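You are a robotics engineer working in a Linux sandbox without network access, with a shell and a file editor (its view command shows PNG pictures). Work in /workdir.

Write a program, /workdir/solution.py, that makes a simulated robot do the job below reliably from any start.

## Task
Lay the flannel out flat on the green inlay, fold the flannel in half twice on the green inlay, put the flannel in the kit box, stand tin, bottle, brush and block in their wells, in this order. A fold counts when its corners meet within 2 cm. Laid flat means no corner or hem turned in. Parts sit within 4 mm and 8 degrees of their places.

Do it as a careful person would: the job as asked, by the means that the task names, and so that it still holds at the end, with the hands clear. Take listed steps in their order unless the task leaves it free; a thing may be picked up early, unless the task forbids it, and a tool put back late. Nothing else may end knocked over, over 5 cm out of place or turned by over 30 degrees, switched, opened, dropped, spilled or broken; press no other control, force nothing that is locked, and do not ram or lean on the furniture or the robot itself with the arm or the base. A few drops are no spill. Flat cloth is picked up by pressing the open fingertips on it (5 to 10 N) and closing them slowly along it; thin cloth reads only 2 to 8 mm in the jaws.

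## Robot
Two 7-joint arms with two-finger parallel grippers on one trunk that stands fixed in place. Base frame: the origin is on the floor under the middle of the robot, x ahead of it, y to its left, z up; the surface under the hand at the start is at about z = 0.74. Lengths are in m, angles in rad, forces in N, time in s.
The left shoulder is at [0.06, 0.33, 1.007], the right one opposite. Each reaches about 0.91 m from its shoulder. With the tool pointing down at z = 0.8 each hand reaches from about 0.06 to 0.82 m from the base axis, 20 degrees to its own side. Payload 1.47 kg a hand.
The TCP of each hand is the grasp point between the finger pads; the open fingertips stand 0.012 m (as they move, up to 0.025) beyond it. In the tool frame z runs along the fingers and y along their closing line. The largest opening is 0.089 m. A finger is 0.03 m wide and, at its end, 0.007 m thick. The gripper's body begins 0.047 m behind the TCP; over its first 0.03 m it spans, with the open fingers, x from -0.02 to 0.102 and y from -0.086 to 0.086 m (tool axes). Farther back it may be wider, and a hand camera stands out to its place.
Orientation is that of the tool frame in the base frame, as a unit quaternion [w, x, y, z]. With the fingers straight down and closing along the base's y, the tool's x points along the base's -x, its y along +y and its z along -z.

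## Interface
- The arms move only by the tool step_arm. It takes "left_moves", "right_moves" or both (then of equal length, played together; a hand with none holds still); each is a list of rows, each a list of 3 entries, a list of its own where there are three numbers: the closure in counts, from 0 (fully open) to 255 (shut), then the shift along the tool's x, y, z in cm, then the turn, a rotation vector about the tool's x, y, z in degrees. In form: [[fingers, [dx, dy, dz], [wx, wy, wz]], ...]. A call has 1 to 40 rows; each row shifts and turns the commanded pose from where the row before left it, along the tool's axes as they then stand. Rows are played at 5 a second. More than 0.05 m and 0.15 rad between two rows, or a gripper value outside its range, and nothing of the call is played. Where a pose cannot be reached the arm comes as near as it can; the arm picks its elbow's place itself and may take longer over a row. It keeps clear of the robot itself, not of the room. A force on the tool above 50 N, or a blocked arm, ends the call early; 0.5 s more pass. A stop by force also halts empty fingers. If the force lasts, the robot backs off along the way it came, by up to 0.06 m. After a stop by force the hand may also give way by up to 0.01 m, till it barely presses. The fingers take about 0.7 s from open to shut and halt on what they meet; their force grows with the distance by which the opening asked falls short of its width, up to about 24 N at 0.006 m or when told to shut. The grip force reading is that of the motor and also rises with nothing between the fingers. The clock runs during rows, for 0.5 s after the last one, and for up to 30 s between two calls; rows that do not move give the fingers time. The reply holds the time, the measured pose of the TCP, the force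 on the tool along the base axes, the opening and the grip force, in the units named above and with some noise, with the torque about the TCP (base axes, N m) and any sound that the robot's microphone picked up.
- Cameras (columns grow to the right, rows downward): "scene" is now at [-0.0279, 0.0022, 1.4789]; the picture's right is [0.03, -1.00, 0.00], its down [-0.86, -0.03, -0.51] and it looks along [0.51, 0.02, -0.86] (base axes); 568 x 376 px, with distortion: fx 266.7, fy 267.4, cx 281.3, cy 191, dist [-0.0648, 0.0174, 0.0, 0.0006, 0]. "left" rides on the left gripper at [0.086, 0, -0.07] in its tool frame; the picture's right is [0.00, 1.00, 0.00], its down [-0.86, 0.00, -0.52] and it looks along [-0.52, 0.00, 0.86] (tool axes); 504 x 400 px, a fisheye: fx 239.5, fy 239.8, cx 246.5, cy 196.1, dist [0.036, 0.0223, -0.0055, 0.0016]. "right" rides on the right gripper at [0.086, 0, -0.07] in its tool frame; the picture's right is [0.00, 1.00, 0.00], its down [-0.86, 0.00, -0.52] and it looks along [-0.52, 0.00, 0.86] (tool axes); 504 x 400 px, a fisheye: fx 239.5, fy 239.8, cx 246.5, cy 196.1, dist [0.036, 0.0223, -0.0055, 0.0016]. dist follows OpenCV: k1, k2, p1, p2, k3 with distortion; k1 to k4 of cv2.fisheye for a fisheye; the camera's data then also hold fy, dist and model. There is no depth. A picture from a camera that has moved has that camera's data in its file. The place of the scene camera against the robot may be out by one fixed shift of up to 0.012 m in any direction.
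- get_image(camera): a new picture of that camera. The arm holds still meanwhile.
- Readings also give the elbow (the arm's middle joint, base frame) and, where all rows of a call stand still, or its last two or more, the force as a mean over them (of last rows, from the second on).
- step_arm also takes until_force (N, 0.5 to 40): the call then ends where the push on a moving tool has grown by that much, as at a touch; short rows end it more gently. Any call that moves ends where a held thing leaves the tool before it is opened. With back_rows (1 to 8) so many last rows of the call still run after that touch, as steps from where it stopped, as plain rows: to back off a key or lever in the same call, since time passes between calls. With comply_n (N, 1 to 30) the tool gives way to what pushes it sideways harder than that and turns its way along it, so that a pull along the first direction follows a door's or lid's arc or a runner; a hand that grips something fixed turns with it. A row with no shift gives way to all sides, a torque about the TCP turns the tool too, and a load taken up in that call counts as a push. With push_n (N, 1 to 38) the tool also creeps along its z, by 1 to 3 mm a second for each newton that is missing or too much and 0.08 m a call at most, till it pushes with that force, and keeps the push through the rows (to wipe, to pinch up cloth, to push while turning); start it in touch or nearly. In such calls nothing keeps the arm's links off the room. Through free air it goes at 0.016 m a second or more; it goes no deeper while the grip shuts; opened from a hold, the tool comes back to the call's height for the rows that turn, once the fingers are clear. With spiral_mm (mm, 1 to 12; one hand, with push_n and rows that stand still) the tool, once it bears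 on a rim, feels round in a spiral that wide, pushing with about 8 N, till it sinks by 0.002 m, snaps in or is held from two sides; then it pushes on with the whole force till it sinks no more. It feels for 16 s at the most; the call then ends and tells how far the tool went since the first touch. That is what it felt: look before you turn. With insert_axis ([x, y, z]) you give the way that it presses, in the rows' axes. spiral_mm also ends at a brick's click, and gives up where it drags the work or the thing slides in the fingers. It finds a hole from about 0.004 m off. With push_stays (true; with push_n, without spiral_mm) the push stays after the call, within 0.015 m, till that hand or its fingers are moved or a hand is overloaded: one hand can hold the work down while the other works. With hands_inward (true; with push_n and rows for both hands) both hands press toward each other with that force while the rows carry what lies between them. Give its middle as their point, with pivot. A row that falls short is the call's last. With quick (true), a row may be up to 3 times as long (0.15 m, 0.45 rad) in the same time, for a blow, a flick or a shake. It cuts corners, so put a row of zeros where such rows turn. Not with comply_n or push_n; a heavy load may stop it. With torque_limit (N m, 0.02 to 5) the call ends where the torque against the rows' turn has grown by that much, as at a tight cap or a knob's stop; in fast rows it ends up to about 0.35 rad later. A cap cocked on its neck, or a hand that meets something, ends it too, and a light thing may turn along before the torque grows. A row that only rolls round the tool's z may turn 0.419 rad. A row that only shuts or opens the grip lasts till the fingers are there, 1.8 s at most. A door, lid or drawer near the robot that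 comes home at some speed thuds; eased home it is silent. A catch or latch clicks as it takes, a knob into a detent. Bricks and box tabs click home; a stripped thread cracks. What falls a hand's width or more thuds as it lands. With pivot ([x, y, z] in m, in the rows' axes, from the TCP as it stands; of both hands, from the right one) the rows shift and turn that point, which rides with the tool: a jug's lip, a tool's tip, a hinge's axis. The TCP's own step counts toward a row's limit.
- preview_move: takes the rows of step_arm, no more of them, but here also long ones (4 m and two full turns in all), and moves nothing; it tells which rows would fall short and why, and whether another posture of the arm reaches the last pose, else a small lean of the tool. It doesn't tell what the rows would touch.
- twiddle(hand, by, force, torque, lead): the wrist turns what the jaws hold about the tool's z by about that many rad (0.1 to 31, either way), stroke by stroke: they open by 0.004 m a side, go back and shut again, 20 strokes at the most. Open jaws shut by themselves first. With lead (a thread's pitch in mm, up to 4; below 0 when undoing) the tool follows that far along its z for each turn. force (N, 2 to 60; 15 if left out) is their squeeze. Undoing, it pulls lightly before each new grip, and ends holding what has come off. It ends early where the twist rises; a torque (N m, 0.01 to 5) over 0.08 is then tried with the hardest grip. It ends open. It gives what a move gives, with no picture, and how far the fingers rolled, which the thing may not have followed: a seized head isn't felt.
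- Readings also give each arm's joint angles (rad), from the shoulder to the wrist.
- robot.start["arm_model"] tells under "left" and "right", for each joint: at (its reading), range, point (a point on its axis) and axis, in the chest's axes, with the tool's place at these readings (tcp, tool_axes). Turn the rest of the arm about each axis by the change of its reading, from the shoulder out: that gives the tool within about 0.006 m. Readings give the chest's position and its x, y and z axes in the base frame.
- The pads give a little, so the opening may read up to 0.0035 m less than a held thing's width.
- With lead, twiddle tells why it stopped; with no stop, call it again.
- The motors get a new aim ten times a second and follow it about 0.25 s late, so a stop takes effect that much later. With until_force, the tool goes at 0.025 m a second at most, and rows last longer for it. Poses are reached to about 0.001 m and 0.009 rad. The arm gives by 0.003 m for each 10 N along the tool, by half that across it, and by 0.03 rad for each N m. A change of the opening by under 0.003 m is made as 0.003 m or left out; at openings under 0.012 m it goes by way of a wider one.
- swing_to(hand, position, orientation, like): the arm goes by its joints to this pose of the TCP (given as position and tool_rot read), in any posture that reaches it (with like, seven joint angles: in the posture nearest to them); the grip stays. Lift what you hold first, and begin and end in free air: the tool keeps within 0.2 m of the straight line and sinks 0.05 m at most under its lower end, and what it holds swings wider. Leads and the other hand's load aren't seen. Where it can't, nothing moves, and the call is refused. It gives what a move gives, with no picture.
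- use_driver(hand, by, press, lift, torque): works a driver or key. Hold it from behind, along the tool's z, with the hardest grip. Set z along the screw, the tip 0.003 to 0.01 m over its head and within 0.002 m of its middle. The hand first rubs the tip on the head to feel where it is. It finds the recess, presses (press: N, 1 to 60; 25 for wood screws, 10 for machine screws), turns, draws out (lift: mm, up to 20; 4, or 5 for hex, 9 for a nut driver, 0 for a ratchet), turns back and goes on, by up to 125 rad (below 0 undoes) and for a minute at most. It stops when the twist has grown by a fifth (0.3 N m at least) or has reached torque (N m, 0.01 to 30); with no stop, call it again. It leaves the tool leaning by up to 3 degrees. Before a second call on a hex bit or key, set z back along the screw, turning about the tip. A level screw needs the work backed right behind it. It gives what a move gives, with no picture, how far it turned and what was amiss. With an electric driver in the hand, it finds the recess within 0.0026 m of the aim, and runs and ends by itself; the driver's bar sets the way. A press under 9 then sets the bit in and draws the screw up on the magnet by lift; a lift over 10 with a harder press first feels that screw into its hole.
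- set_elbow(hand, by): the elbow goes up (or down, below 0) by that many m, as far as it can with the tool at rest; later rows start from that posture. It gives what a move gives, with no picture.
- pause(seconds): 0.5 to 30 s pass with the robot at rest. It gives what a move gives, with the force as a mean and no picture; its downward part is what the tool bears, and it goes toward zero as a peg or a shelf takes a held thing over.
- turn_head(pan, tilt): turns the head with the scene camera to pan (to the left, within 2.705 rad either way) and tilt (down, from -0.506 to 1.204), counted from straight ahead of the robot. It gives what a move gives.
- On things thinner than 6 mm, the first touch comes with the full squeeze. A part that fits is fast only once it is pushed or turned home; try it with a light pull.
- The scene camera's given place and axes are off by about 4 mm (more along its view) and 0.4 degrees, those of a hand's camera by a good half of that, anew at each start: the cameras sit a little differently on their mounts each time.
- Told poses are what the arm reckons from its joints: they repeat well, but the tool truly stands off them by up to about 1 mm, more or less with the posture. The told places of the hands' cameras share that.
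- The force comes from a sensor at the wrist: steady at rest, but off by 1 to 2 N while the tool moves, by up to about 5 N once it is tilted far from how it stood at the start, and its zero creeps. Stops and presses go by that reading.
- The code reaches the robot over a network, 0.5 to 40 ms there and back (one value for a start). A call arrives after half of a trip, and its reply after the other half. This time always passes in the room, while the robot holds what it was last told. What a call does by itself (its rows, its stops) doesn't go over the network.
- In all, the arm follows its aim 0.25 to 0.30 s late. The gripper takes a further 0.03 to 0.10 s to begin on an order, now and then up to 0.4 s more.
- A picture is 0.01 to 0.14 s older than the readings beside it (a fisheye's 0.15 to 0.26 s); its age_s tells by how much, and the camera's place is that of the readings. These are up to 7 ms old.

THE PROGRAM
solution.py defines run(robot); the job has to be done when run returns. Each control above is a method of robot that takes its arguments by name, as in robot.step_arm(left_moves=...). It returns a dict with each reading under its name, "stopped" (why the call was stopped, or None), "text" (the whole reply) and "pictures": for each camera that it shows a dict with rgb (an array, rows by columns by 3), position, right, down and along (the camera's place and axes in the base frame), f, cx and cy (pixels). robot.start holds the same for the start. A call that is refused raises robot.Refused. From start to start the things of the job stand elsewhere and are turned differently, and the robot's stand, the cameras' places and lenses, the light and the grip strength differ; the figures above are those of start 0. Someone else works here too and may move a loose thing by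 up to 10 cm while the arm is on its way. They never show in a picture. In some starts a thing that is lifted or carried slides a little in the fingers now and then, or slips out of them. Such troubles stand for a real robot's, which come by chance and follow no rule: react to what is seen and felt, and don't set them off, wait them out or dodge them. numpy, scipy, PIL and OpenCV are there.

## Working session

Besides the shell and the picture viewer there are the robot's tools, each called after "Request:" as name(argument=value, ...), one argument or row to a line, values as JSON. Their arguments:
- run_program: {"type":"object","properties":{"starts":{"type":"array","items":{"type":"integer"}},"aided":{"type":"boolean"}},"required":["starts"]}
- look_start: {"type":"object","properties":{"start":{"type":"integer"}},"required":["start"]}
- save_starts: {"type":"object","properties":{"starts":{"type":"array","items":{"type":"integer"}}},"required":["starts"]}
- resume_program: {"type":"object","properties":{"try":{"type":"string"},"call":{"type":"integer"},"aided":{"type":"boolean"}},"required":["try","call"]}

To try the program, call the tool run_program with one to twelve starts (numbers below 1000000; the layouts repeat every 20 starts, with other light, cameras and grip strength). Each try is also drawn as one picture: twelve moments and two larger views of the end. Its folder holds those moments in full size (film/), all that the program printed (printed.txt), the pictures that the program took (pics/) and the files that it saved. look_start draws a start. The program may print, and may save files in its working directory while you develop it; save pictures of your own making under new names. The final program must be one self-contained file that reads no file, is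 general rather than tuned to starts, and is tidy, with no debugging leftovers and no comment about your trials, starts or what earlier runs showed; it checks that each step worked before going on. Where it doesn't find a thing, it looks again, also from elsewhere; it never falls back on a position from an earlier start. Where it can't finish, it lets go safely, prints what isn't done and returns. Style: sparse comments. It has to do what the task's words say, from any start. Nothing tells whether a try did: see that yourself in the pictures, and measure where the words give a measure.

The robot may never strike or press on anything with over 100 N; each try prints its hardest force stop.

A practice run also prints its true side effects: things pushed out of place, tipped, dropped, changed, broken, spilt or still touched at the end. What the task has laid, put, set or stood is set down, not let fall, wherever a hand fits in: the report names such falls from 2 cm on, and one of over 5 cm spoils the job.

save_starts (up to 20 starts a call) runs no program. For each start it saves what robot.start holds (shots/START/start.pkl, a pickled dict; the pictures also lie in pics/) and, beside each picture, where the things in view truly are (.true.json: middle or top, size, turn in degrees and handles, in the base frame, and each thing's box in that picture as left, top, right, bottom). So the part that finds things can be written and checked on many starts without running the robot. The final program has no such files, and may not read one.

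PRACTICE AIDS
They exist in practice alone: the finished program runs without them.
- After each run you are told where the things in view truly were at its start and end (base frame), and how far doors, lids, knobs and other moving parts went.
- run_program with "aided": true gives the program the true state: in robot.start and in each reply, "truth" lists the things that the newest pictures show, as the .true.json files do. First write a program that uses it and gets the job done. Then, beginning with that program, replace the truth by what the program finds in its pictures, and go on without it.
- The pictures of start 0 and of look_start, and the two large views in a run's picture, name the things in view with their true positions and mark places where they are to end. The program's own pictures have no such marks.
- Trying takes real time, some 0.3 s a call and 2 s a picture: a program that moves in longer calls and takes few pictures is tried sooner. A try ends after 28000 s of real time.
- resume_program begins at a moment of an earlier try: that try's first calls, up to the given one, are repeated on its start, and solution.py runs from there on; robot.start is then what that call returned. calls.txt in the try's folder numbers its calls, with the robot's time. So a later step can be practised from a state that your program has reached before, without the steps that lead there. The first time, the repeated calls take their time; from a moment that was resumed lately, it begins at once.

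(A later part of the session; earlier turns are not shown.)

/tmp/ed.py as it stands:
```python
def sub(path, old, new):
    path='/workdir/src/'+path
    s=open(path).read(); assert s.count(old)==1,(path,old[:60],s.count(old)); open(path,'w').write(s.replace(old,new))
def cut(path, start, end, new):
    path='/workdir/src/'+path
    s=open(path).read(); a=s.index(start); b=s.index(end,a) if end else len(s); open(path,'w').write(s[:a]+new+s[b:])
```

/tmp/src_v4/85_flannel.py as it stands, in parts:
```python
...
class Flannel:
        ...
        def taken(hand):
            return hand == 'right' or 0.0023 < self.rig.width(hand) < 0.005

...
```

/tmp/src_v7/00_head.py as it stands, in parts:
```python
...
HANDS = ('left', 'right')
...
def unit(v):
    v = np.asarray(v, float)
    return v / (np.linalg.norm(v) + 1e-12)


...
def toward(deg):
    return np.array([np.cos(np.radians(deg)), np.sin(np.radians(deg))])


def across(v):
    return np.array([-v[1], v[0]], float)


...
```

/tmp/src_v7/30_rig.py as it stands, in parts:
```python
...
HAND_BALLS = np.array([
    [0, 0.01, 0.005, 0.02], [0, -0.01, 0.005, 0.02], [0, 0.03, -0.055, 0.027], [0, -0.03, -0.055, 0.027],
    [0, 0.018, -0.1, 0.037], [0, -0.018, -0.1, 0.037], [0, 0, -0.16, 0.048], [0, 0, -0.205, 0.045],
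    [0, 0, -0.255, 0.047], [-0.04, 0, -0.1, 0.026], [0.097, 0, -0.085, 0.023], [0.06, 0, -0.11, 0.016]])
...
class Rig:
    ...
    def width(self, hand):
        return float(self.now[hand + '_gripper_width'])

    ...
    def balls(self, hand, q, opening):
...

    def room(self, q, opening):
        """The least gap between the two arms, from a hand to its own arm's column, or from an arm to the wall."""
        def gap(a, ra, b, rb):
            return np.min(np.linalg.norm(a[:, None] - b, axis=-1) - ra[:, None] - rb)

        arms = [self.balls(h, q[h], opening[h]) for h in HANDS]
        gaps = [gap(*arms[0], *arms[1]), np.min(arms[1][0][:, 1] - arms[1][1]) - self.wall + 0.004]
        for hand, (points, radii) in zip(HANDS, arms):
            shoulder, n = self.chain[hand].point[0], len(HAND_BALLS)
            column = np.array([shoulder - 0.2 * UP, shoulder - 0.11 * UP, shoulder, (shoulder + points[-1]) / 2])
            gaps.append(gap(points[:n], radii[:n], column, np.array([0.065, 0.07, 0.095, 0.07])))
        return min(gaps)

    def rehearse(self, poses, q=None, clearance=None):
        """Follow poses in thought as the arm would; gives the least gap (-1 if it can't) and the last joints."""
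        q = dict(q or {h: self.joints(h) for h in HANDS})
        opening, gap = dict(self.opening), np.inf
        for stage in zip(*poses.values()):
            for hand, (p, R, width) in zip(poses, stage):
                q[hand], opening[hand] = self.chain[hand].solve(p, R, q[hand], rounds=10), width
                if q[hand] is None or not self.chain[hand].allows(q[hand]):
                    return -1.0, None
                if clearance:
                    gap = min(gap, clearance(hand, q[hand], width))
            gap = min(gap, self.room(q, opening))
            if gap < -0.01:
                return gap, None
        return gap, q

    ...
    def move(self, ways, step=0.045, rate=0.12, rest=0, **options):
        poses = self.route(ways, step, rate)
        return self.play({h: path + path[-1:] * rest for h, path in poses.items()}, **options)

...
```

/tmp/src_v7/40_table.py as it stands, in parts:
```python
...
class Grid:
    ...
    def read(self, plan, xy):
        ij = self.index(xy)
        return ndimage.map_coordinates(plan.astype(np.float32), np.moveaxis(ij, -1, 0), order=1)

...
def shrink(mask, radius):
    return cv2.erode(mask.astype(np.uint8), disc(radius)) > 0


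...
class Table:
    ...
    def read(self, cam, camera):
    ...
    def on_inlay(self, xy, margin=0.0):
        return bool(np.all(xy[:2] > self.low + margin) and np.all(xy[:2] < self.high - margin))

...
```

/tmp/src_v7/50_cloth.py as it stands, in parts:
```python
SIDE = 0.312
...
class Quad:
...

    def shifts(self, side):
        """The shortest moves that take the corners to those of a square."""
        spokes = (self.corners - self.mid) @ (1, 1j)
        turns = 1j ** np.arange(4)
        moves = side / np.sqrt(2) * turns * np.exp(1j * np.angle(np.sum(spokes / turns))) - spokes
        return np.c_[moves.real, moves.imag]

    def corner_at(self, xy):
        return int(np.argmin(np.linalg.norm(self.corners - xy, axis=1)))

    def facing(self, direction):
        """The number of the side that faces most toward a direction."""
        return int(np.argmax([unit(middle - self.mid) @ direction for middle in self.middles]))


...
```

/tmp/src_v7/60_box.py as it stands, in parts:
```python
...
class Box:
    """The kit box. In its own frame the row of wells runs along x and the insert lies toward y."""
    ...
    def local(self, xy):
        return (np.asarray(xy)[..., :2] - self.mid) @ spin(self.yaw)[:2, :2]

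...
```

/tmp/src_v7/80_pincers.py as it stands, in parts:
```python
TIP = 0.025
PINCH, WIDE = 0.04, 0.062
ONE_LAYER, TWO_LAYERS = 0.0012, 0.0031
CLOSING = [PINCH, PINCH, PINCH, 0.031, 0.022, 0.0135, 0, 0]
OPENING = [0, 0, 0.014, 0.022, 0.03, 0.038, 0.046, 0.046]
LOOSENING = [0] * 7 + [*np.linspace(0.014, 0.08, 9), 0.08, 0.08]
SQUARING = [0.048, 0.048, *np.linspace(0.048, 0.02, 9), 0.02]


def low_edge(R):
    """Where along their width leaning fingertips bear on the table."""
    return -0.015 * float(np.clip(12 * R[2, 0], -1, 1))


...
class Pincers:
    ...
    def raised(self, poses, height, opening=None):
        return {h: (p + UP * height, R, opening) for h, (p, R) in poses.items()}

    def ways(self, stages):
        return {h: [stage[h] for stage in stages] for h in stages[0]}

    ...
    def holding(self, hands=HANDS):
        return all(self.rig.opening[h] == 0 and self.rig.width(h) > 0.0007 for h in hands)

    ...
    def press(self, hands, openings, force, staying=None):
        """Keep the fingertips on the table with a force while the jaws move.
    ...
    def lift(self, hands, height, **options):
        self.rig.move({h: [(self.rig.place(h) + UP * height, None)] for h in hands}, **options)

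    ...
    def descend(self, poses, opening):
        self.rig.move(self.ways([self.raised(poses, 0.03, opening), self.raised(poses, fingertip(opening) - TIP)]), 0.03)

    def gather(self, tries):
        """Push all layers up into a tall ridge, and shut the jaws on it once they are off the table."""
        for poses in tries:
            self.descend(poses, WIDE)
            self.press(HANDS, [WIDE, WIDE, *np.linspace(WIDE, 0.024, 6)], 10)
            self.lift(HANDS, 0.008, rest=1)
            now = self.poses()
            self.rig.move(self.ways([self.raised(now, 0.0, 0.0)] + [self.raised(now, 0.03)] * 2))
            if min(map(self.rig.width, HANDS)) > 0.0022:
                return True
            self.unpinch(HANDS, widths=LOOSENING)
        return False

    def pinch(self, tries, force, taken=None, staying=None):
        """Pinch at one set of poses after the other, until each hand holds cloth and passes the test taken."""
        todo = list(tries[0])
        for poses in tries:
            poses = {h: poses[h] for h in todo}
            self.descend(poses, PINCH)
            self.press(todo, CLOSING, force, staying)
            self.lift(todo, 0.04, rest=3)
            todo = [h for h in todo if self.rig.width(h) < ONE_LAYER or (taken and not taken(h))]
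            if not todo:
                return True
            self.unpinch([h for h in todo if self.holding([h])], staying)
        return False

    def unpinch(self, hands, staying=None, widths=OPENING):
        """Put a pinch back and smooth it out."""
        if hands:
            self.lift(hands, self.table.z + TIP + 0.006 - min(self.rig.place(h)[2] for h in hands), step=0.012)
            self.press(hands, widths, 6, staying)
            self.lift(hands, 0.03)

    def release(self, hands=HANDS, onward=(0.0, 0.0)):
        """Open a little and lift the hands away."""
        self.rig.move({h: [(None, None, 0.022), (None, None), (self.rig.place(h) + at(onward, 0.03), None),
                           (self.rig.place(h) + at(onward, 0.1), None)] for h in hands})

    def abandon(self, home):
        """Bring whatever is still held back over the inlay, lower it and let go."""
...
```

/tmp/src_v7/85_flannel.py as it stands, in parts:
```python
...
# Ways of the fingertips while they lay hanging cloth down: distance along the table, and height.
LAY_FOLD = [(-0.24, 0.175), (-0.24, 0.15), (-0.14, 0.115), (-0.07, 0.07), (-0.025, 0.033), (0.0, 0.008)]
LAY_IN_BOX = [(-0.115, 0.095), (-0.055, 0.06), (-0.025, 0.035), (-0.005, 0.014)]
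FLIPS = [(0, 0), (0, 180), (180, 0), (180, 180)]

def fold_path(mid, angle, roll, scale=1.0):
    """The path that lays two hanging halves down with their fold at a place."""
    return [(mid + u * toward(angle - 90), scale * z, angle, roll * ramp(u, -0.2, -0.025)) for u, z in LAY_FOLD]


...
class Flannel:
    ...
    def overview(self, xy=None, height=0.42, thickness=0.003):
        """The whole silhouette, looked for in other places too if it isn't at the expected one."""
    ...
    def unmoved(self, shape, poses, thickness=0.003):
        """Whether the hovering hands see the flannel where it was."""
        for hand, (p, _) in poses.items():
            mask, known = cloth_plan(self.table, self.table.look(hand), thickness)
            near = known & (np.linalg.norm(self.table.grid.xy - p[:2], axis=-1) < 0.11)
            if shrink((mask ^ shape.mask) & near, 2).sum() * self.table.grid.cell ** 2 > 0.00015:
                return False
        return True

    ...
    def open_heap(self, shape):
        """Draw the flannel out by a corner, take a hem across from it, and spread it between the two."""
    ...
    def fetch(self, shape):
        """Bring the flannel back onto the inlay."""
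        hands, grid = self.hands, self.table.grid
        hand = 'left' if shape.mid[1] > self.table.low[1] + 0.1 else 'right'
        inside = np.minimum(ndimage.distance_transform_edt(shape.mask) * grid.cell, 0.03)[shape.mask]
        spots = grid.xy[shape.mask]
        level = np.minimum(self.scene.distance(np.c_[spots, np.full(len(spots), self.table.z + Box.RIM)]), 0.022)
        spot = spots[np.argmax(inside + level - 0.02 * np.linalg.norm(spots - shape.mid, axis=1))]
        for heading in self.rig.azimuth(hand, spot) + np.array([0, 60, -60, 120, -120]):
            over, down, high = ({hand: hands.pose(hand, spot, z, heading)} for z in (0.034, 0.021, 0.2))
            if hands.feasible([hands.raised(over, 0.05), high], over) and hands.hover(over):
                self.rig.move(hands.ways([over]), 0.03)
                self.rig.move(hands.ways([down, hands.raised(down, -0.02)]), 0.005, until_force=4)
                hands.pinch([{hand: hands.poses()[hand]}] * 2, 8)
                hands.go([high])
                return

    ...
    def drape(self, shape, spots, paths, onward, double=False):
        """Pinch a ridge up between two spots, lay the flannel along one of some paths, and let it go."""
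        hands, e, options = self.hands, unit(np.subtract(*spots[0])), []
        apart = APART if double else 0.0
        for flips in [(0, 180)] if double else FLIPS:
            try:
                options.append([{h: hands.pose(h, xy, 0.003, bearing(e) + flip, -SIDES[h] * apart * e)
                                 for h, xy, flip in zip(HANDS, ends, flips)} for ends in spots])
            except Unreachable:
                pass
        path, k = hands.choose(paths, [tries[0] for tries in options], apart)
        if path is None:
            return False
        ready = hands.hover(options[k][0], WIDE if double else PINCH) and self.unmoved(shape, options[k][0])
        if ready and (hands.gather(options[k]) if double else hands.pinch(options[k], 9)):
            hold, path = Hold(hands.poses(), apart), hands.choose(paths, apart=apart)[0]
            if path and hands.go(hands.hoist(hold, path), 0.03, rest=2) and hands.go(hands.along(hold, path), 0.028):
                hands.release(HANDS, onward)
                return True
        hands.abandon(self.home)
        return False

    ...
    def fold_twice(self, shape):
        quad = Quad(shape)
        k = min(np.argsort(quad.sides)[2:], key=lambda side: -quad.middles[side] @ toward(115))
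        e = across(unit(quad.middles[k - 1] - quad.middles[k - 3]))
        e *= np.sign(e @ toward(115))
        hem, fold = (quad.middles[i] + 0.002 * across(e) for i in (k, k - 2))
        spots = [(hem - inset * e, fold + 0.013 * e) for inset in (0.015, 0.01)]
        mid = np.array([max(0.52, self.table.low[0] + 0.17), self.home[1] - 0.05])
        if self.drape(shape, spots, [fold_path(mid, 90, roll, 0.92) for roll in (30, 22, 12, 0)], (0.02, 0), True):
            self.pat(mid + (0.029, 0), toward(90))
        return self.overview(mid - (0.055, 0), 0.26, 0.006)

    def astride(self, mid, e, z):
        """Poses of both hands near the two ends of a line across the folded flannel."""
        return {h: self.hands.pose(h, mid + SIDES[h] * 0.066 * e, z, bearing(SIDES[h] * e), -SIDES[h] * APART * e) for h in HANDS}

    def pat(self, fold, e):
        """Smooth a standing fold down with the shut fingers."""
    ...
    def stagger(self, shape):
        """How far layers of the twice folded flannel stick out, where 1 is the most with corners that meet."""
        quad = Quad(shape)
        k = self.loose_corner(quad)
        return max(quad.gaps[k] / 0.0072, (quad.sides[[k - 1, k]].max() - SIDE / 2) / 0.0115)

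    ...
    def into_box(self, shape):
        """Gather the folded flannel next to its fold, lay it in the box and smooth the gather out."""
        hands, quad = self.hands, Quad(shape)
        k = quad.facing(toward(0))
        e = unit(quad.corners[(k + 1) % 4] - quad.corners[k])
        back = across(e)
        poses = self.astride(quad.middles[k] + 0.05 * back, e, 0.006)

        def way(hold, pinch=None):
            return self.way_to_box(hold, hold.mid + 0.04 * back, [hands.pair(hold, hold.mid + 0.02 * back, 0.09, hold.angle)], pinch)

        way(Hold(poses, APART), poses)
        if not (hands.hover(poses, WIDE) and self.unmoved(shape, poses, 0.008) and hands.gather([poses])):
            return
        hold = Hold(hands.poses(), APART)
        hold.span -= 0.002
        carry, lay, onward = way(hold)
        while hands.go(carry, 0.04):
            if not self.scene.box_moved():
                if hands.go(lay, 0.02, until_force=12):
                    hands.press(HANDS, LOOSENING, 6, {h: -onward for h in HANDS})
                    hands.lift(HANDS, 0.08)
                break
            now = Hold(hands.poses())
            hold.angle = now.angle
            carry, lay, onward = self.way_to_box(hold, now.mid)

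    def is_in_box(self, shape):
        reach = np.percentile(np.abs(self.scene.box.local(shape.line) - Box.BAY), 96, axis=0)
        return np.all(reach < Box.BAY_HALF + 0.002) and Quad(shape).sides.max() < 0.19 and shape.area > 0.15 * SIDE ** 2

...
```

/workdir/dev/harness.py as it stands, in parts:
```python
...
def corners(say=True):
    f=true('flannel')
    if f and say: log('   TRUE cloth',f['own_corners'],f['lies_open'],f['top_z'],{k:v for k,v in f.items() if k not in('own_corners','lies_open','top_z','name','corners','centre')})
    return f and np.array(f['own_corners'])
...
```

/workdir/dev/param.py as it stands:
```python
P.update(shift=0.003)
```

```bash
cd /workdir; grep -n "def flatten" -A38 runs/053_start68/solution.py; grep -c TURN_OVER runs/062_*/log.txt runs/053_*/log.txt; for n in 72 77 78; do echo == $n; grep -v '^#' runs/062_start$n/log.txt | grep -v -E "^(SURVEY|NOTE (E|flat$)|   )" | cut -c1-135 | head -70; done
```

```text
2166:    def flatten(self, shape):
2167-        """Work the flannel until it lies flat and square; gives its silhouette."""
2168-        spreads = remedies = 0
2169-        for _ in range(20):
2170-            try:
2171-                plan = None
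2172-                if self.is_open(shape):
2173-                    shape = self.smooth(shape)
2174-                    if self.is_open(shape) and self.is_flat(shape, 1 + 0.08 * remedies):
2175-                        return shape
2176-                    remedies += 1
2177-                if self.is_open(shape) and shape.area > 0.82 * SIDE ** 2:
2178-                    quad, spreads = Quad(shape), 0
2179-                    sound = [(a, b) for a, b in self.hems(shape, quad) if max(a[2], b[2]) < 118 and norm(a[0] - b[0]) > 0.28]
2180-                    plan = remedies % 2 and self.plan_spread(shape, sound, [1])
2181-                    if not plan:
2182-                        shape = self.turn_over(shape, (self.suspects(quad) or quad.corners)[0])
2183-                if not plan and shape.area > (0.42, 0.6, 9)[spreads] * SIDE ** 2:
2184-                    plan = self.plan_spread(shape, self.hems(shape, Quad(shape)))
2185-                spreads = spreads + 1 if plan else 0
2186-                if plan:
2187-                    done = self.spread(shape, *plan)
2188-                elif self.table.on_inlay(shape.mid, 0.04):
2189-                    done = self.open_heap(shape)
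2190-                else:
2191-                    done = self.fetch(shape)
2192-            except Unreachable:
2193-                done = False
2194-            if not done:
2195-                self.hands.abandon(self.home)
2196-            shape = self.overview()
2197-        raise Trouble('the flannel does not lie flat')
2198-
2199-    def drape(self, shape, spots, paths, onward, double=False):
2200-        """Pinch a ridge up between two spots, lay the flannel along one of some paths, and let it go."""
2201-        hands, e, options = self.hands, unit(np.subtract(*spots[0])), []
2202-        apart = APART if double else 0.0
2203-        for flips in [(0, 180)] if double else FLIPS:
2204-            try:
--
2489:def flatten(self,s):
2490-    if STATE.get('flatdone',0)>=1 and STATE.get('twice'): raise Trouble('no second round')
2491-    STATE['flat']=True; s=_fl(self,s); STATE['flat']=False; STATE['flatdone']=STATE.get('flatdone',0)+1
2492-    if true('flannel'): C=np.array(true('flannel')['own_corners']); log('NOTE flat',round(time.time()-STATE['t0']),C)
2493-    return s
2494-Flannel.flatten=flatten
2495-wrapm(Pincers,'choose',lambda s,p,paths,pinches=(None,),*a:list(pinches)==[None] and log('NOTE',p[0] and ('E%d'%(p[0][0][3]) if p[0][0][3] else 'flat')))
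2496-wrapm(Pincers,'gather',lambda s,r,t:log('NOTE gather',STATE['n'],r,[s.rig.width(h) for h in HANDS]))
2497-wrapm(Scene,'box_moved',lambda s,r,*a:log('NOTE boxmoved',STATE['n'],r),'bm')
2498-def spread_mm():
2499-    f=true('flannel')
2500-    if not f: return ''
2501-    C=np.array(f['own_corners']); return 'xy %.0f 3d %.0f'%tuple(1e3*max(norm((a-b)[:k]) for a in C for b in C) for k in(2,3)),np.round(1e3*(C-C.mean(0)*(1,1,0)-(0,0,.74))).astype(int).tolist()
2502-_f2=Flannel.fold_twice
2503-def fold_twice(self,shape):
2504-    shape=_f2(self,shape); log('NOTE fold2',*spread_mm()); STATE['twice']=True; return shape
2505-Flannel.fold_twice=fold_twice
2506-_if=Flannel.is_folded
2507-def is_folded(self,shape,times):
2508-    r=_if(self,shape,times)
2509-    return r or (times==2 and Quad(shape).sides.max()<0.22)
2510-Flannel.is_folded=is_folded
2511-_ib=Flannel.is_in_box
2512-def is_in_box(self,shape):
2513-    r=_ib(self,shape); log('NOTE box',*spread_mm()); return np.abs(self.scene.box.local(shape.mid)-Box.BAY).max()<0.05
2514-Flannel.is_in_box=is_in_box
2515-_pa=Flannel.put_away
2516-def put_away(self):
2517-    log('variant',V); save_state(self.scene)
2518-    try: _pa(self)
2519-    except Trouble as e:
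2520-        log('NOTE trouble',repr(e)); STATE['flat']=False; self.hands.abandon(self.home); raise
2521-    log('NOTE items',round(time.time()-STATE['t0']))
2522-Flannel.put_away=put_away
2523-_stow=Stower.stow
2524-def stow(self,kind):
2525-    if time.time()-STATE['t0']>2500: raise Trouble('time')
2526-    return _stow(self,kind)
2527-Stower.stow=stow
runs/062_start72/log.txt:1
runs/062_start73/log.txt:1
runs/062_start74/log.txt:0
runs/062_start75/log.txt:0
runs/062_start76/log.txt:0
runs/062_start77/log.txt:0
runs/062_start78/log.txt:0
runs/062_start79/log.txt:0
runs/062_start80/log.txt:0
runs/062_start81/log.txt:1
runs/062_start82/log.txt:0
runs/062_start83/log.txt:0
runs/053_start60/log.txt:0
runs/053_start61/log.txt:0
runs/053_start62/log.txt:0
runs/053_start63/log.txt:0
runs/053_start64/log.txt:0
runs/053_start65/log.txt:0
runs/053_start66/log.txt:1
runs/053_start67/log.txt:0
runs/053_start68/log.txt:0
runs/053_start69/log.txt:0
runs/053_start70/log.txt:0
runs/053_start71/log.txt:2
== 72
variant 11
VIEW 45 area 0.31 sides [218, 279, 352, 1] diag [353, 218] blunt 71 stray 25 | open 0.3 d [90, 184, 233, 117, 274, 107] 
PINCH 50 True [0.0019]
DRAW 52 True
PINCH 62 True [0.0019]
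DRAW 64 True
PINCH 71 True [0.0022]
LAID 74 True 0.286
VIEW 78 area 0.36 sides [298, 163, 66, 376] diag [395, 198] blunt 50 stray 18 | open 0.35 d [161, 212, 125, 254, 340, 100] 
PINCH 83 True [0.0015]
DRAW 85 True
PINCH 92 True [0.0019]
LAID 95 True 0.313
VIEW 99 area 0.70 sides [272, 289, 169, 341] diag [410, 348] blunt 10 stray 10 | open 0.67 d [279, 120, 268, 236, 214, 386] 
SPREAD ([0.35, 0.29], [0.43, 0.03], [334, 64], -1)
PINCH 105 True [0.0022, 0.0019]
LAID 108 True 0.239
VIEW 113 area 0.89 sides [327, 312, 240, 310] diag [434, 402] blunt 28 stray 22 | open 0.85 d [296, 304, 278, 227, 420, 354] tuck FR,FL
WIPE_OPEN 120 
VIEW 123 area 0.85 sides [328, 308, 225, 304] diag [424, 394] blunt 20 stray 16 | open 0.82 d [295, 303, 264, 214, 412, 338] tuck FR,FL
WIPE_OPEN 129 
VIEW 135 area 0.85 sides [325, 313, 223, 303] diag [423, 394] blunt 16 stray 12 | open 0.82 d [296, 304, 266, 210, 412, 337] tuck FR,FL
WIPE_OPEN 141 
VIEW 147 area 0.87 sides [321, 315, 236, 297] diag [422, 401] blunt 17 stray 16 | open 0.85 d [297, 304, 274, 233, 413, 365] tuck FR,FL
SPREAD ([0.38, 0.45], [0.35, 0.15], [130, 40], -1)
PINCH 153 True [0.0022, 0.0019]
LAID 156 True 0.248
VIEW 161 area 0.96 sides [309, 308, 302, 303] diag [428, 436] blunt 22 stray 16 | open 0.93 d [296, 300, 286, 270, 424, 390] tuck FR,FL
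WIPE_OPEN 167 
VIEW 170 area 0.97 sides [310, 310, 300, 305] diag [429, 437] blunt 20 stray 15 | open 0.93 d [296, 300, 280, 274, 424, 388] tuck FR,FL
PINCH 176 True [0.0019, 0.0022]
DRAPE 179 True
VIEW 182 area 0.71 sides [222, 307, 219, 311] diag [381, 378] blunt 19 stray 15 | open 0.69 d [300, 138, 299, 111, 335, 312] tuck FR,FL
WIPE_OPEN 189 
VIEW 192 area 0.71 sides [222, 309, 219, 310] diag [382, 378] blunt 6 stray 5 | open 0.69 d [300, 137, 308, 128, 335, 328] tuck FR,FL,N
TURN_OVER 192 
SPREAD ([0.33, 0.37], [0.32, 0.07], [134, 44], -1)
PINCH 199 True [0.0015, 0.0019]
LAID 202 True 0.244
VIEW 207 area 0.99 sides [307, 314, 306, 308] diag [441, 432] blunt 10 stray 7 | open 0.96 d [306, 307, 306, 307, 441, 427] tuck FR,FL,
NOTE diag 139 5
PULL 216 True
VIEW 219 area 1.01 sides [310, 316, 309, 309] diag [440, 439] blunt 6 stray 4 | open 0.98 d [311, 313, 309, 313, 441, 440] tuck FR,FL,N
FLATTEN 219 
NOTE flat 1931 [[0.576, 0.396, 0.743], [0.597, 0.086, 0.741], [0.285, 0.065, 0.742], [0.264, 0.373, 0.742]]
PINCH 226 True [0.0019, 0.0019]
DRAPE 229 True
VIEW 232 area 0.51 sides [156, 311, 156, 315] diag [351, 348] blunt 2 stray 3 | open 0.51 d [311, 3, 312, 1, 312, 311] 
FOLDED 1 True
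NOTE gather 239 True [0.0033, 0.0041]
DRAPE 242 True
VIEW 248 area 0.27 sides [155, 166, 158, 159] diag [230, 220] blunt 10 stray 7 | open 0.26 d [16, 20, 6, 11, 7, 25] 
NOTE fold2 xy 23 3d 25 [[-3, 1, 2], [-8, -11, 12], [3, 4, 5], [7, 6, 1]] stagger 1.41
VIEW 256 area 0.26 sides [157, 157, 153, 161] diag [224, 220] blunt 4 stray 3 | open 0.25 d [11, 16, 9, 11, 5, 21] 
NOTE jog xy 13 3d 21 [[-2, 1, 10], [-3, -7, 18], [1, 5, 9], [5, 2, 1]] stagger 0.33
NOTE gather 266 True [0.0044, 0.0037]
NOTE boxmoved 268 False
INTO_BOX 271 
ABANDON 271
VIEW 274 area 0.22 sides [160, 135, 158, 130] diag [219, 195] blunt 8 stray 9 | open 0.21 d [12, 21, 16, 5, 16, 15] 
INBOX False [0.108, 0.093]
NOTE box xy 17 3d 21 [[-4, 3, 13], [-4, -6, 21], [12, 2, 9], [-5, 2, 8]] False
PINCH 280 True [0.0019]
FETCH 281 
ABANDON 284
VIEW 287 area 0.24 sides [137, 164, 120, 185] diag [230, 201] blunt 10 stray 18 | open 0.23 d [86, 97, 81, 84, 62, 162] 
PINCH 292 True [0.0015]
DRAW 294 True
PINCH 301 True [0.0019]
LAID 304 True 0.314
== 77
variant 2
VIEW 42 area 0.32 sides [222, 267, 361, 21] diag [373, 227] blunt 72 stray 25 | open 0.3 d [103, 196, 244, 99, 298, 72] 
PINCH 47 True [0.0019]
DRAW 49 True
PINCH 56 True [0.0031]
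LAID 59 True 0.306
VIEW 63 area 0.74 sides [308, 307, 154, 357] diag [449, 339] blunt 5 stray 6 | open 0.72 d [306, 302, 294, 153, 446, 226] tuck FR,FL,NL
SPREAD None
PINCH 68 True [0.0015]
DRAW 69 True
PINCH 76 True [0.0019]
LAID 79 True 0.35
VIEW 83 area 0.54 sides [302, 356, 315, 121] diag [436, 258] blunt 75 stray 33 | open 0.52 d [273, 267, 253, 151, 103, 357] 
SPREAD ([0.59, 0.26], [0.57, 0.02], [41, -49], 1)
UNPINCH 92
UNPINCH 92
PINCH 95 True [0.0028, 0.0028]
LAID 98 True 0.203
VIEW 106 area 0.52 sides [368, 26, 263, 381] diag [386, 274] blunt 74 stray 27 | open 0.5 d [210, 220, 261, 174, 93, 334] 
PINCH 111 True [0.0025]
DRAW 113 True
UNPINCH 125
UNPINCH 125
PINCH 128 True [0.0028]
DRAW 130 True
PINCH 137 True [0.0028]
GOFAIL 139 [0.0028, 0.0028]
LAID 139 False 
ABANDON 141
VIEW 144 area 0.39 sides [407, 155, 230, 311] diag [527, 173] blunt 123 stray 26 | open 0.37 d [112, 281, 174, 223, 377, 158] 
PINCH 149 True [0.0019]
DRAW 151 True
PINCH 158 True [0.0025]
LAID 161 True 0.253
VIEW 165 area 0.75 sides [298, 303, 178, 330] diag [433, 345] blunt 8 stray 7 | open 0.72 d [184, 251, 301, 294, 425, 257] tuck FR,FL,N
SPREAD ([0.31, 0.25], [0.43, -0.02], [338, 68], -1)
PINCH 172 True [0.0019, 0.0028]
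LAID 175 True 0.244
VIEW 180 area 0.92 sides [296, 305, 301, 295] diag [441, 406] blunt 19 stray 15 | open 0.88 d [282, 285, 293, 298, 434, 383] tuck FR,FL
WIPE_OPEN 186 
VIEW 189 area 0.93 sides [296, 307, 304, 294] diag [441, 407] blunt 11 stray 8 | open 0.89 d [298, 298, 294, 298, 435, 405] tuck FR,FL,
NOTE side 5 13
PULL 196 True
VIEW 199 area 0.96 sides [305, 305, 303, 305] diag [442, 418] blunt 7 stray 6 | open 0.92 d [298, 295, 307, 300, 435, 413] tuck FR,FL,N
NOTE diag 135 14
PULL 208 True
VIEW 212 area 0.99 sides [311, 305, 310, 309] diag [434, 439] blunt 6 stray 4 | open 0.96 d [305, 304, 311, 307, 436, 432] tuck FR,FL,N
FLATTEN 212 
NOTE flat 2534 [[0.282, 0.031, 0.741], [0.587, 0.041, 0.755], [0.584, 0.345, 0.741], [0.273, 0.338, 0.741]]
PINCH 218 True [0.0019, 0.0019]
DRAPE 221 True
VIEW 224 area 0.51 sides [156, 311, 156, 314] diag [352, 346] blunt 6 stray 4 | open 0.49 d [23, 291, 4, 309, 306, 294] 
FOLDED 1 True
NOTE gather 231 True [0.0031, 0.004]
DRAPE 234 True
VIEW 240 area 0.27 sides [161, 155, 164, 162] diag [228, 225] blunt 8 stray 6 | open 0.25 d [21, 28, 64, 71, 16, 57] 
NOTE fold2 xy 71 3d 71 [[-21, 11, 5], [-14, -8, 0], [-8, 19, 1], [42, -21, 0]] stagger 1.18
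VIEW 248 area 0.26 sides [163, 159, 152, 155] diag [228, 216] blunt 3 stray 3 | open 0.25 d [19, 24, 69, 71, 9, 56] 
NOTE jog xy 70 3d 71 [[-18, 12, 3], [-11, -6, 1], [-12, 18, 1], [42, -25, 1]] stagger 0.27
MOVED
INTO_BOX 253 
ABANDON 253
VIEW 259 area 0.25 sides [162, 156, 148, 155] diag [223, 216] blunt 5 stray 3 | open 0.25 d [19, 24, 69, 71, 9, 56] 
INBOX False [0.121, 0.364]
NOTE box xy 70 3d 71 [[-18, 12, 3], [-11, -6, 1], [-12, 18, 1], [42, -25, 1]] False
MOVED
INTO_BOX 265 
ABANDON 265
VIEW 271 area 0.25 sides [160, 157, 149, 154] diag [222, 215] blunt 4 stray 3 | open 0.25 d [19, 24, 69, 71, 9, 56] 
INBOX False [0.121, 0.364]
== 78
variant 0
VIEW 40 area 0.20 sides [259, 61, 162, 169] diag [284, 175] blunt 37 stray 13 | open 0.19 d [106, 127, 176, 68, 231, 68] 
PINCH 45 True [0.002]
DRAW 47 True
UNPINCH 60
UNPINCH 60
UNPINCH 66
UNPINCH 66
UNPINCH 72
UNPINCH 72
UNPINCH 78
UNPINCH 78
PINCH 78 False [0.0464]
DRAW 78 False
ABANDON 79
VIEW 82 area 0.24 sides [325, 73, 194, 224] diag [383, 169] blunt 52 stray 17 | open 0.24 d [117, 159, 301, 39, 274, 142] 
PINCH 87 True [0.002]
DRAW 88 True
GONE left [0.43, 0.108]
DRAW 95 False
ABANDON 95
VIEW 98 area 0.27 sides [261, 191, 181, 240] diag [411, 137] blunt 72 stray 28 | open 0.27 d [139, 194, 303, 54, 332, 119] 
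PINCH 103 True [0.0023]
DRAW 104 True
PINCH 114 True [0.0029]
DRAW 116 True
PINCH 123 True [0.0023]
LAID 126 True 0.299
VIEW 130 area 0.28 sides [41, 308, 127, 328] diag [333, 318] blunt 16 stray 17 | open 0.27 d [120, 175, 68, 225, 293, 109] 
PINCH 135 True [0.002]
DRAW 137 True
UNPINCH 149
UNPINCH 149
UNPINCH 155
UNPINCH 155
UNPINCH 161
UNPINCH 161
UNPINCH 167
UNPINCH 167
PINCH 167 False [0.0461]
DRAW 167 False
ABANDON 168
VIEW 171 area 0.25 sides [342, 64, 98, 403] diag [398, 136] blunt 93 stray 16 | open 0.24 d [115, 209, 272, 36, 294, 82] 
PINCH 176 True [0.002]
DRAW 178 True
PINCH 188 True [0.0023]
DRAW 190 True
PINCH 197 True [0.0072]
LAID 200 True 0.289
VIEW 204 area 0.64 sides [284, 286, 136, 332] diag [406, 324] blunt 12 stray 16 | open 0.61 d [258, 266, 144, 279, 160, 401] 
SPREAD ([0.33, 0.19], [0.47, -0.05], [345, 76], -1)
PINCH 211 True [0.0029, 0.002]
LAID 214 True 0.255
VIEW 219 area 0.96 sides [312, 309, 296, 302] diag [422, 440] blunt 12 stray 8 | open 0.92 d [290, 306, 301, 306, 425, 426] tuck FR,FL,
WIPE_OPEN 225 
VIEW 228 area 0.96 sides [306, 297, 302, 310] diag [438, 421] blunt 11 stray 9 | open 0.92 d [290, 306, 306, 307, 425, 430] tuck FR,FL,
WIPE_OPEN 235 
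VIEW 238 area 0.96 sides [307, 294, 301, 311] diag [435, 422] blunt 9 stray 8 | open 0.92 d [290, 306, 306, 307, 425, 430] tuck FR,FL,N
SPREAD ([0.57, 0.28], [0.58, -0.01], [47, -43], 1)
PINCH 244 True [0.0023, 0.0023]
LAID 247 True 0.251
NOTE trouble Trouble('time')
ABANDON 249
END 252 3122
```

```bash
cd /workdir; cat /tmp/ed.py; cat > /tmp/e1.py <<'E'
exec(open('/tmp/ed.py').read())
# wall only counts for a moving right arm
sub('30_rig.py','''    def room(self, q, opening):
        """The least gap between the two arms, from a hand to its own arm's column, or from an arm to the wall."""''',
'''    def room(self, q, opening, moving=HANDS):
        """The least gap between the two arms, or from a moving one to the wall or to its own column."""''')
sub('30_rig.py','''        arms = [self.balls(h, q[h], opening[h]) for h in HANDS]
        gaps = [gap(*arms[0], *arms[1]), np.min(arms[1][0][:, 1] - arms[1][1]) - self.wall + 0.004]
        for hand, (points, radii) in zip(HANDS, arms):
            shoulder, n = self.chain[hand].point[0], len(HAND_BALLS)
''','''        arms = {h: self.balls(h, q[h], opening[h]) for h in HANDS}
        gaps = [gap(*arms['left'], *arms['right'])]
        for hand in moving:
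            (points, radii), shoulder, n = arms[hand], self.chain[hand].point[0], len(HAND_BALLS)
            gaps.append(np.min(points[:, 1] - radii) - self.wall + 0.004)
''')
sub('30_rig.py','gap = min(gap, self.room(q, opening))','gap = min(gap, self.room(q, opening, poses))')
sub('80_pincers.py','''PINCH, WIDE = 0.04, 0.062
ONE_LAYER, TWO_LAYERS = 0.0012, 0.0031
CLOSING = [PINCH, PINCH, PINCH, 0.031, 0.022, 0.0135, 0, 0]
OPENING = [0, 0, 0.014, 0.022, 0.03, 0.038, 0.046, 0.046]
LOOSENING = [0] * 7 + [*np.linspace(0.014, 0.08, 9), 0.08, 0.08]
''','''PINCH, WIDE, WIDEST = 0.04, 0.062, 0.0866
ONE_LAYER, TWO_LAYERS = 0.0012, 0.0031
CLOSING = [PINCH, PINCH, PINCH, 0.031, 0.022, 0.0135, 0, 0]
OPENING = [0, 0, 0.014, 0.022, 0.03, 0.038, 0.046, 0.046]
''')
sub('80_pincers.py','''def low_edge(R):''','''def loosening(opening):
    return [0] * 7 + [*np.linspace(0.014, opening, 9), opening, opening]


def low_edge(R):''')
cut('80_pincers.py','    def gather(self, tries):','    def unpinch(','''    def gather(self, tries):
        """Push two layers up into one tall ridge, at one set of poses after the other until the jaws feel both."""
        for poses in tries:
            self.descend(poses, WIDEST)
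            self.press(HANDS, [WIDEST] * 3 + [*np.linspace(WIDEST, 0.0135, 9), 0], 10)
            self.lift(HANDS, 0.04, rest=1)
            if min(map(self.rig.width, HANDS)) > 0.0025:
                return True
            self.unpinch(HANDS, widths=loosening(WIDEST))
        return False

    def bunch(self, poses):
        """Push a stack of layers up into a ridge, and shut the jaws on it once they are off the table."""
        self.descend(poses, WIDE)
        self.press(HANDS, [WIDE, WIDE, *np.linspace(WIDE, 0.024, 6)], 10)
        self.lift(HANDS, 0.008, rest=1)
        now = self.poses()
        self.rig.move(self.ways([self.raised(now, 0.0, 0.0)] + [self.raised(now, 0.03)] * 2))
        if min(map(self.rig.width, HANDS)) > 0.0022:
            return True
        self.unpinch(HANDS, widths=loosening(0.08))
        return False

    def pinch(self, tries, force, taken=None, staying=None):
        """Pinch at one set of poses after the other, until each hand holds cloth and passes the test taken."""
        todo, refusals = list(tries[0]), 0
        for poses in tries:
            poses = {h: poses[h] for h in todo}
            self.descend(poses, PINCH)
            self.press(todo, CLOSING, force, staying)
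            self.lift(todo, 0.04, rest=3)
            todo = [h for h in todo if self.rig.width(h) < ONE_LAYER or (taken and not taken(h))]
            if not todo:
                return True
            refused = [h for h in todo if self.holding([h])]
            self.unpinch(refused, staying)
            refusals += bool(refused)
            if refusals > 2:
                break
        return False

''')
F='85_flannel.py'
sub(F,'''LAY_FOLD = [(-0.24, 0.175), (-0.24, 0.15), (-0.14, 0.115), (-0.07, 0.07), (-0.025, 0.033), (0.0, 0.008)]
LAY_IN_BOX = [(-0.115, 0.095), (-0.055, 0.06), (-0.025, 0.035), (-0.005, 0.014)]''',
'''LAY_FOLD = [(-0.24, 0.175), (-0.24, 0.147), (-0.225, 0.135), (-0.15, 0.122), (-0.08, 0.08), (-0.025, 0.033), (0.0, 0.008)]
LAY_IN_BOX = [(-0.115, 0.095), (-0.05, 0.06), (-0.016, 0.035), (0.004, 0.014)]''')
sub(F,'''FLIPS = [''','''PATIENCE = 1500
FLIPS = [''')
sub(F,'''            if shrink((mask ^ shape.mask) & near, 2).sum() * self.table.grid.cell ** 2 > 0.00015:''',
'''            if shrink((mask ^ shape.mask) & near, round(650 * thickness)).sum() * self.table.grid.cell ** 2 > 0.00015:''')
sub(F,'''        spreads = remedies = 0
        for _ in range(20):
''','''        spreads = remedies = failures = 0
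        while self.rig.now['t'] < PATIENCE:
''')
sub(F,'''                if not plan and shape.area > (0.42, 0.6, 9)[spreads] * SIDE ** 2:''','''                if not plan and failures < 2 and shape.area > (0.42, 0.6, 9)[spreads] * SIDE ** 2:''')
sub(F,'''                elif self.table.on_inlay(shape.mid, 0.04):
                    done = self.open_heap(shape)
                else:
                    done = self.fetch(shape)
''','''                elif failures < 4 and self.table.on_inlay(shape.mid, 0.04):
                    done = self.open_heap(shape)
                else:
                    done = self.fetch(shape)
''')
sub(F,'''            if not done:
                self.hands.abandon(self.home)
            shape = self.overview()
''','''            failures = 0 if done else (failures + 1) % 5
            if not done:
                self.hands.abandon(self.home)
            shape = self.overview()
''')
sub(F,'WIDE if double else PINCH) and self.unmoved(shape, options[k][0])','WIDEST if double else PINCH) and self.unmoved(shape, options[k][0], 0.003 + 0.002 * double)')
sub(F,'''quad.middles[i] + 0.002 * across(e) for i in (k, k - 2))''','''quad.middles[i] + 0.001 * across(e) for i in (k, k - 2))''')
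sub(F,'''fold_path(mid, 90, roll, 0.92) for roll in (30, 22, 12, 0)], (0.02, 0), True):
            self.pat(mid + (0.029, 0), toward(90))
        return self.overview(mid - (0.055, 0), 0.26, 0.006)''','''fold_path(mid, 90, roll, 0.83) for roll in (30, 22, 12, 0)], (0.02, 0), True):
            self.pat(mid + (0.036, 0), toward(90))
        return self.overview(mid - (0.035, 0), 0.26, 0.006)''')
sub(F,'''        return max(quad.gaps[k] / 0.0072, (quad.sides[[k - 1, k]].max() - SIDE / 2) / 0.0115)''',
'''        over = quad.sides[[k - 1, k]] - SIDE / 2 - (0.005, 0.0)
        return max(quad.gaps[k] / 0.0072, over.max() / 0.0115)''')
sub(F,'''        k = quad.facing(toward(0))
        e = unit(quad.corners[(k + 1) % 4] - quad.corners[k])
        back = across(e)
        poses = self.astride(quad.middles[k] + 0.05 * back, e, 0.006)
''','''        k = quad.facing(toward(180))
        e = unit(quad.corners[k] - quad.corners[k - 3])
        back = across(e)
        poses = self.astride(quad.middles[k] + 0.105 * unit(quad.mid - quad.middles[k]), e, 0.006)
''')
sub(F,'hands.gather([poses])','hands.bunch(poses)')
sub(F,'hands.press(HANDS, LOOSENING, 6,','hands.press(HANDS, loosening(0.074), 7,')
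sub(F,'''        reach = np.percentile(np.abs(self.scene.box.local(shape.line) - Box.BAY), 96, axis=0)
        return np.all(reach < Box.BAY_HALF + 0.002) and''','''        reach = np.percentile(np.abs(self.scene.box.local(shape.line) - Box.BAY), 96, axis=0)
        return np.all(reach < Box.BAY_HALF + 0.008) and''')
sub(F,'''"""Bring the flannel back onto the inlay."""''','''"""Take the flannel up by its middle, to lay it anew on the inlay."""''')
cut('50_cloth.py','    def shifts(self, side):','    def corner_at(','')
E
python /tmp/e1.py; grep -n "\.room(\|LOOSENING\|shifts(" src/*.py dev/drycloth.py dev/dry.py; cat dev/drycloth.py | head -80
```

```text
def sub(path, old, new):
    path='/workdir/src/'+path
    s=open(path).read(); assert s.count(old)==1,(path,old[:60],s.count(old)); open(path,'w').write(s.replace(old,new))
def cut(path, start, end, new):
    path='/workdir/src/'+path
    s=open(path).read(); a=s.index(start); b=s.index(end,a) if end else len(s); open(path,'w').write(s[:a]+new+s[b:])
src/30_rig.py:165:            gap = min(gap, self.room(q, opening, poses))
src/75_stow.py:40:                gap = self.room(thing.kind, p, R, thing.kind.width + 0.016, -R[:, 2])
src/75_stow.py:54:        gap = self.room(kind, p1, R1, kind.width + 0.008, UP)
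dev/drycloth.py:45:                if not bad and s.room(qq,op)<=0.006: bad=('arms',)
dev/dry.py:26:            g=s.rig.room(s.q,s.w); s.worst=min(s.worst,g)
dev/dry.py:31:        g=min(s.rig.room({**s.q,hand:q0+(q1-q0)*u},s.w) for u in np.linspace(0,1,15))
import sys,time
exec(open('/workdir/dev/dry.py').read())
src=open('/workdir/dev/plancheck.py').read(); exec(src[src.index('FULL='):src.index('for n in')])
def poly(t,P):
    m=np.zeros(t.grid.shape,np.uint8); cv2.fillPoly(m,[np.int32(np.round(t.grid.index(np.array(P))))[:,::-1]],1); return Shape(t.grid,m>0)
def rect(t,c,a,b,ang,skew=0): return poly(t,[c+toward(ang)*u*a/2+across(toward(ang))*(v*b/2+u*skew) for u,v in((1,1),(-1,1),(-1,-1),(1,-1))])
Flannel.closer=lambda s,shape,h,tip:(shape,tip); Flannel.unmoved=lambda *a:True; RELEASE=1
for nm in('pull','drape'):
    def w(s,*a,f=getattr(Flannel,nm),nm=nm,**k):
        x=f(s,*a,**k)
        if not x: out.append('NO'+nm)
        return x
    setattr(Flannel,nm,w)
_ab=Pincers.abandon
def ab(s,h): out.append('ABANDON'); _ab(s,h)
Pincers.abandon=ab
_go=Pincers.go
def go(s,st,*a,**k):
    r=_go(s,st,*a,**k); LE.append(max(norm(aim_of(x[h][1])[1]) for x in st for h in x))
    if not r: out.append('GOFAIL')
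    return r
Pincers.go=go
import os
SD=[(1,-1)]
_ch=Pincers.choose
def ch(s,paths,pinches=(None,),*a,**k):
    p,i=_ch(s,paths,pinches,*a,**k)
    if list(pinches)==[None] and p: out.append('[%s]'%('E%d,%d'%(p[0][3],100*(p[0][0][1]-p[-1][0][1])) if p[0][3] else 'flat%d'%p[-1][3]))
    return p,i
Pincers.choose=ch
if os.environ.get('WHY'):
    _re=Rig.rehearse
    def re(s,poses,q=None,cl=None):
        g,e=_re(s,poses,q,cl)
        if cl and g<=0.006:
            qq=dict(q); op=dict(s.opening)
            for k,stage in enumerate(zip(*poses.values())):
                bad=None
                for h,(p,R,w) in zip(poses,stage):
                    x=s.chain[h].solve(p,R,qq[h],rounds=10); op[h]=w
                    if x is None or not s.chain[h].allows(x): bad=('limit',h,x if x is None else np.round(x,2)); break
                    qq[h]=x
                    if cl(h,x,w)<=0.006: bad=('scene',h)
                if not bad and s.off_wall('right',qq['right'])<=0.002: bad=('wall',np.round(qq['right'],2))
                if not bad and s.room(qq,op)<=0.006: bad=('arms',)
                if bad: print('   why',n,len(out),k,'/',len(poses[h]),round(g,3),*bad,[np.round(x[0],2) for x in stage]); break
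        return g,e
    Rig.rehearse=re
    _fl=Rig.fly
    def fl(s,ways,**k):
        a={h:(np.round(s.place(h),2),round(aim_of(s.axes(h))[0])) for h in HANDS}; x=_fl(s,ways,**k)
        if not x: print('   nofly',n,len(out),a,{h:(np.round(w[-1][0],2),round(aim_of(w[-1][1])[0])) for h,w in ways.items()})
        return x
    Rig.fly=fl
    _rc=Rig.reach
    def rc(s,h,place,hd,lean=(0,0),along=None):
        try: return _rc(s,h,place,hd,lean,along)
        except Unreachable:
            if along is None: print('   unreach',n,len(out),h,np.round(place(aim(hd,lean)),2),round(hd))
            raise
    Rig.reach=rc
for n in (map(int,sys.argv[1:]) if sys.argv[1:] else range(20)):
    r=Dry(n); r.thin=True; rig=Rig(r); t=Table(rig); t.survey(t.read(Cam(r.start['pictures']['scene']),'scene')); t.park(); tr=truth(n); sc=Scene(t); t.look=lambda h:True
    c=np.array(tr['kit box']['centre'][:2]); k=np.array(tr['kit box top']['top'][:2]); sc.box=Box(c,bearing(c-k)-90,t.z)
    sc.things={k.name:true_thing(k,tr[FULL[k.name]],n) for k in KINDS}; out=[]; f=Flannel(sc); f.is_thin=lambda h:True; G=t.mid; H=f.home; t0=time.time()
    def step(name,fn,shape,xy=H,h=0.42):
        global cloth_plan,LE
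        LE=[0]; cloth_plan=lambda *a:(shape.mask,np.ones_like(shape.mask)); f.overview(xy,h); ta=r.t
        try: x=fn(shape)
        except Unreachable: x='UNREACH'
        out.append('%s%s(%d,%ds)'%(name,'' if x is True or isinstance(x,Shape) or x is None else ' '+str(x).upper(),max(LE),r.t-ta))
    def heap(s,m=1):
        global cloth_plan
        A=H+(-0.12,-0.16)+0.45*toward(58); cone=poly(t,[A,A-toward(58+m*17)*0.29,A-toward(58)*0.39,A-toward(58-m*10)*0.28]); cloth_plan=lambda *a:(cone.mask,None); return f.open_heap(s)
    def spread(away):
        def fn(s):
            f.let_go_at=[p for p,_,_ in s.tips() if (p-s.mid)@toward(away)>0]; plan=f.plan_spread(s,f.hems(s,Quad(s))[:1 if s.area>0.07 else 2],SD[0])
            return bool(plan) and f.spread(s,*plan)
        return fn
    sc.box_moved=lambda:False
```

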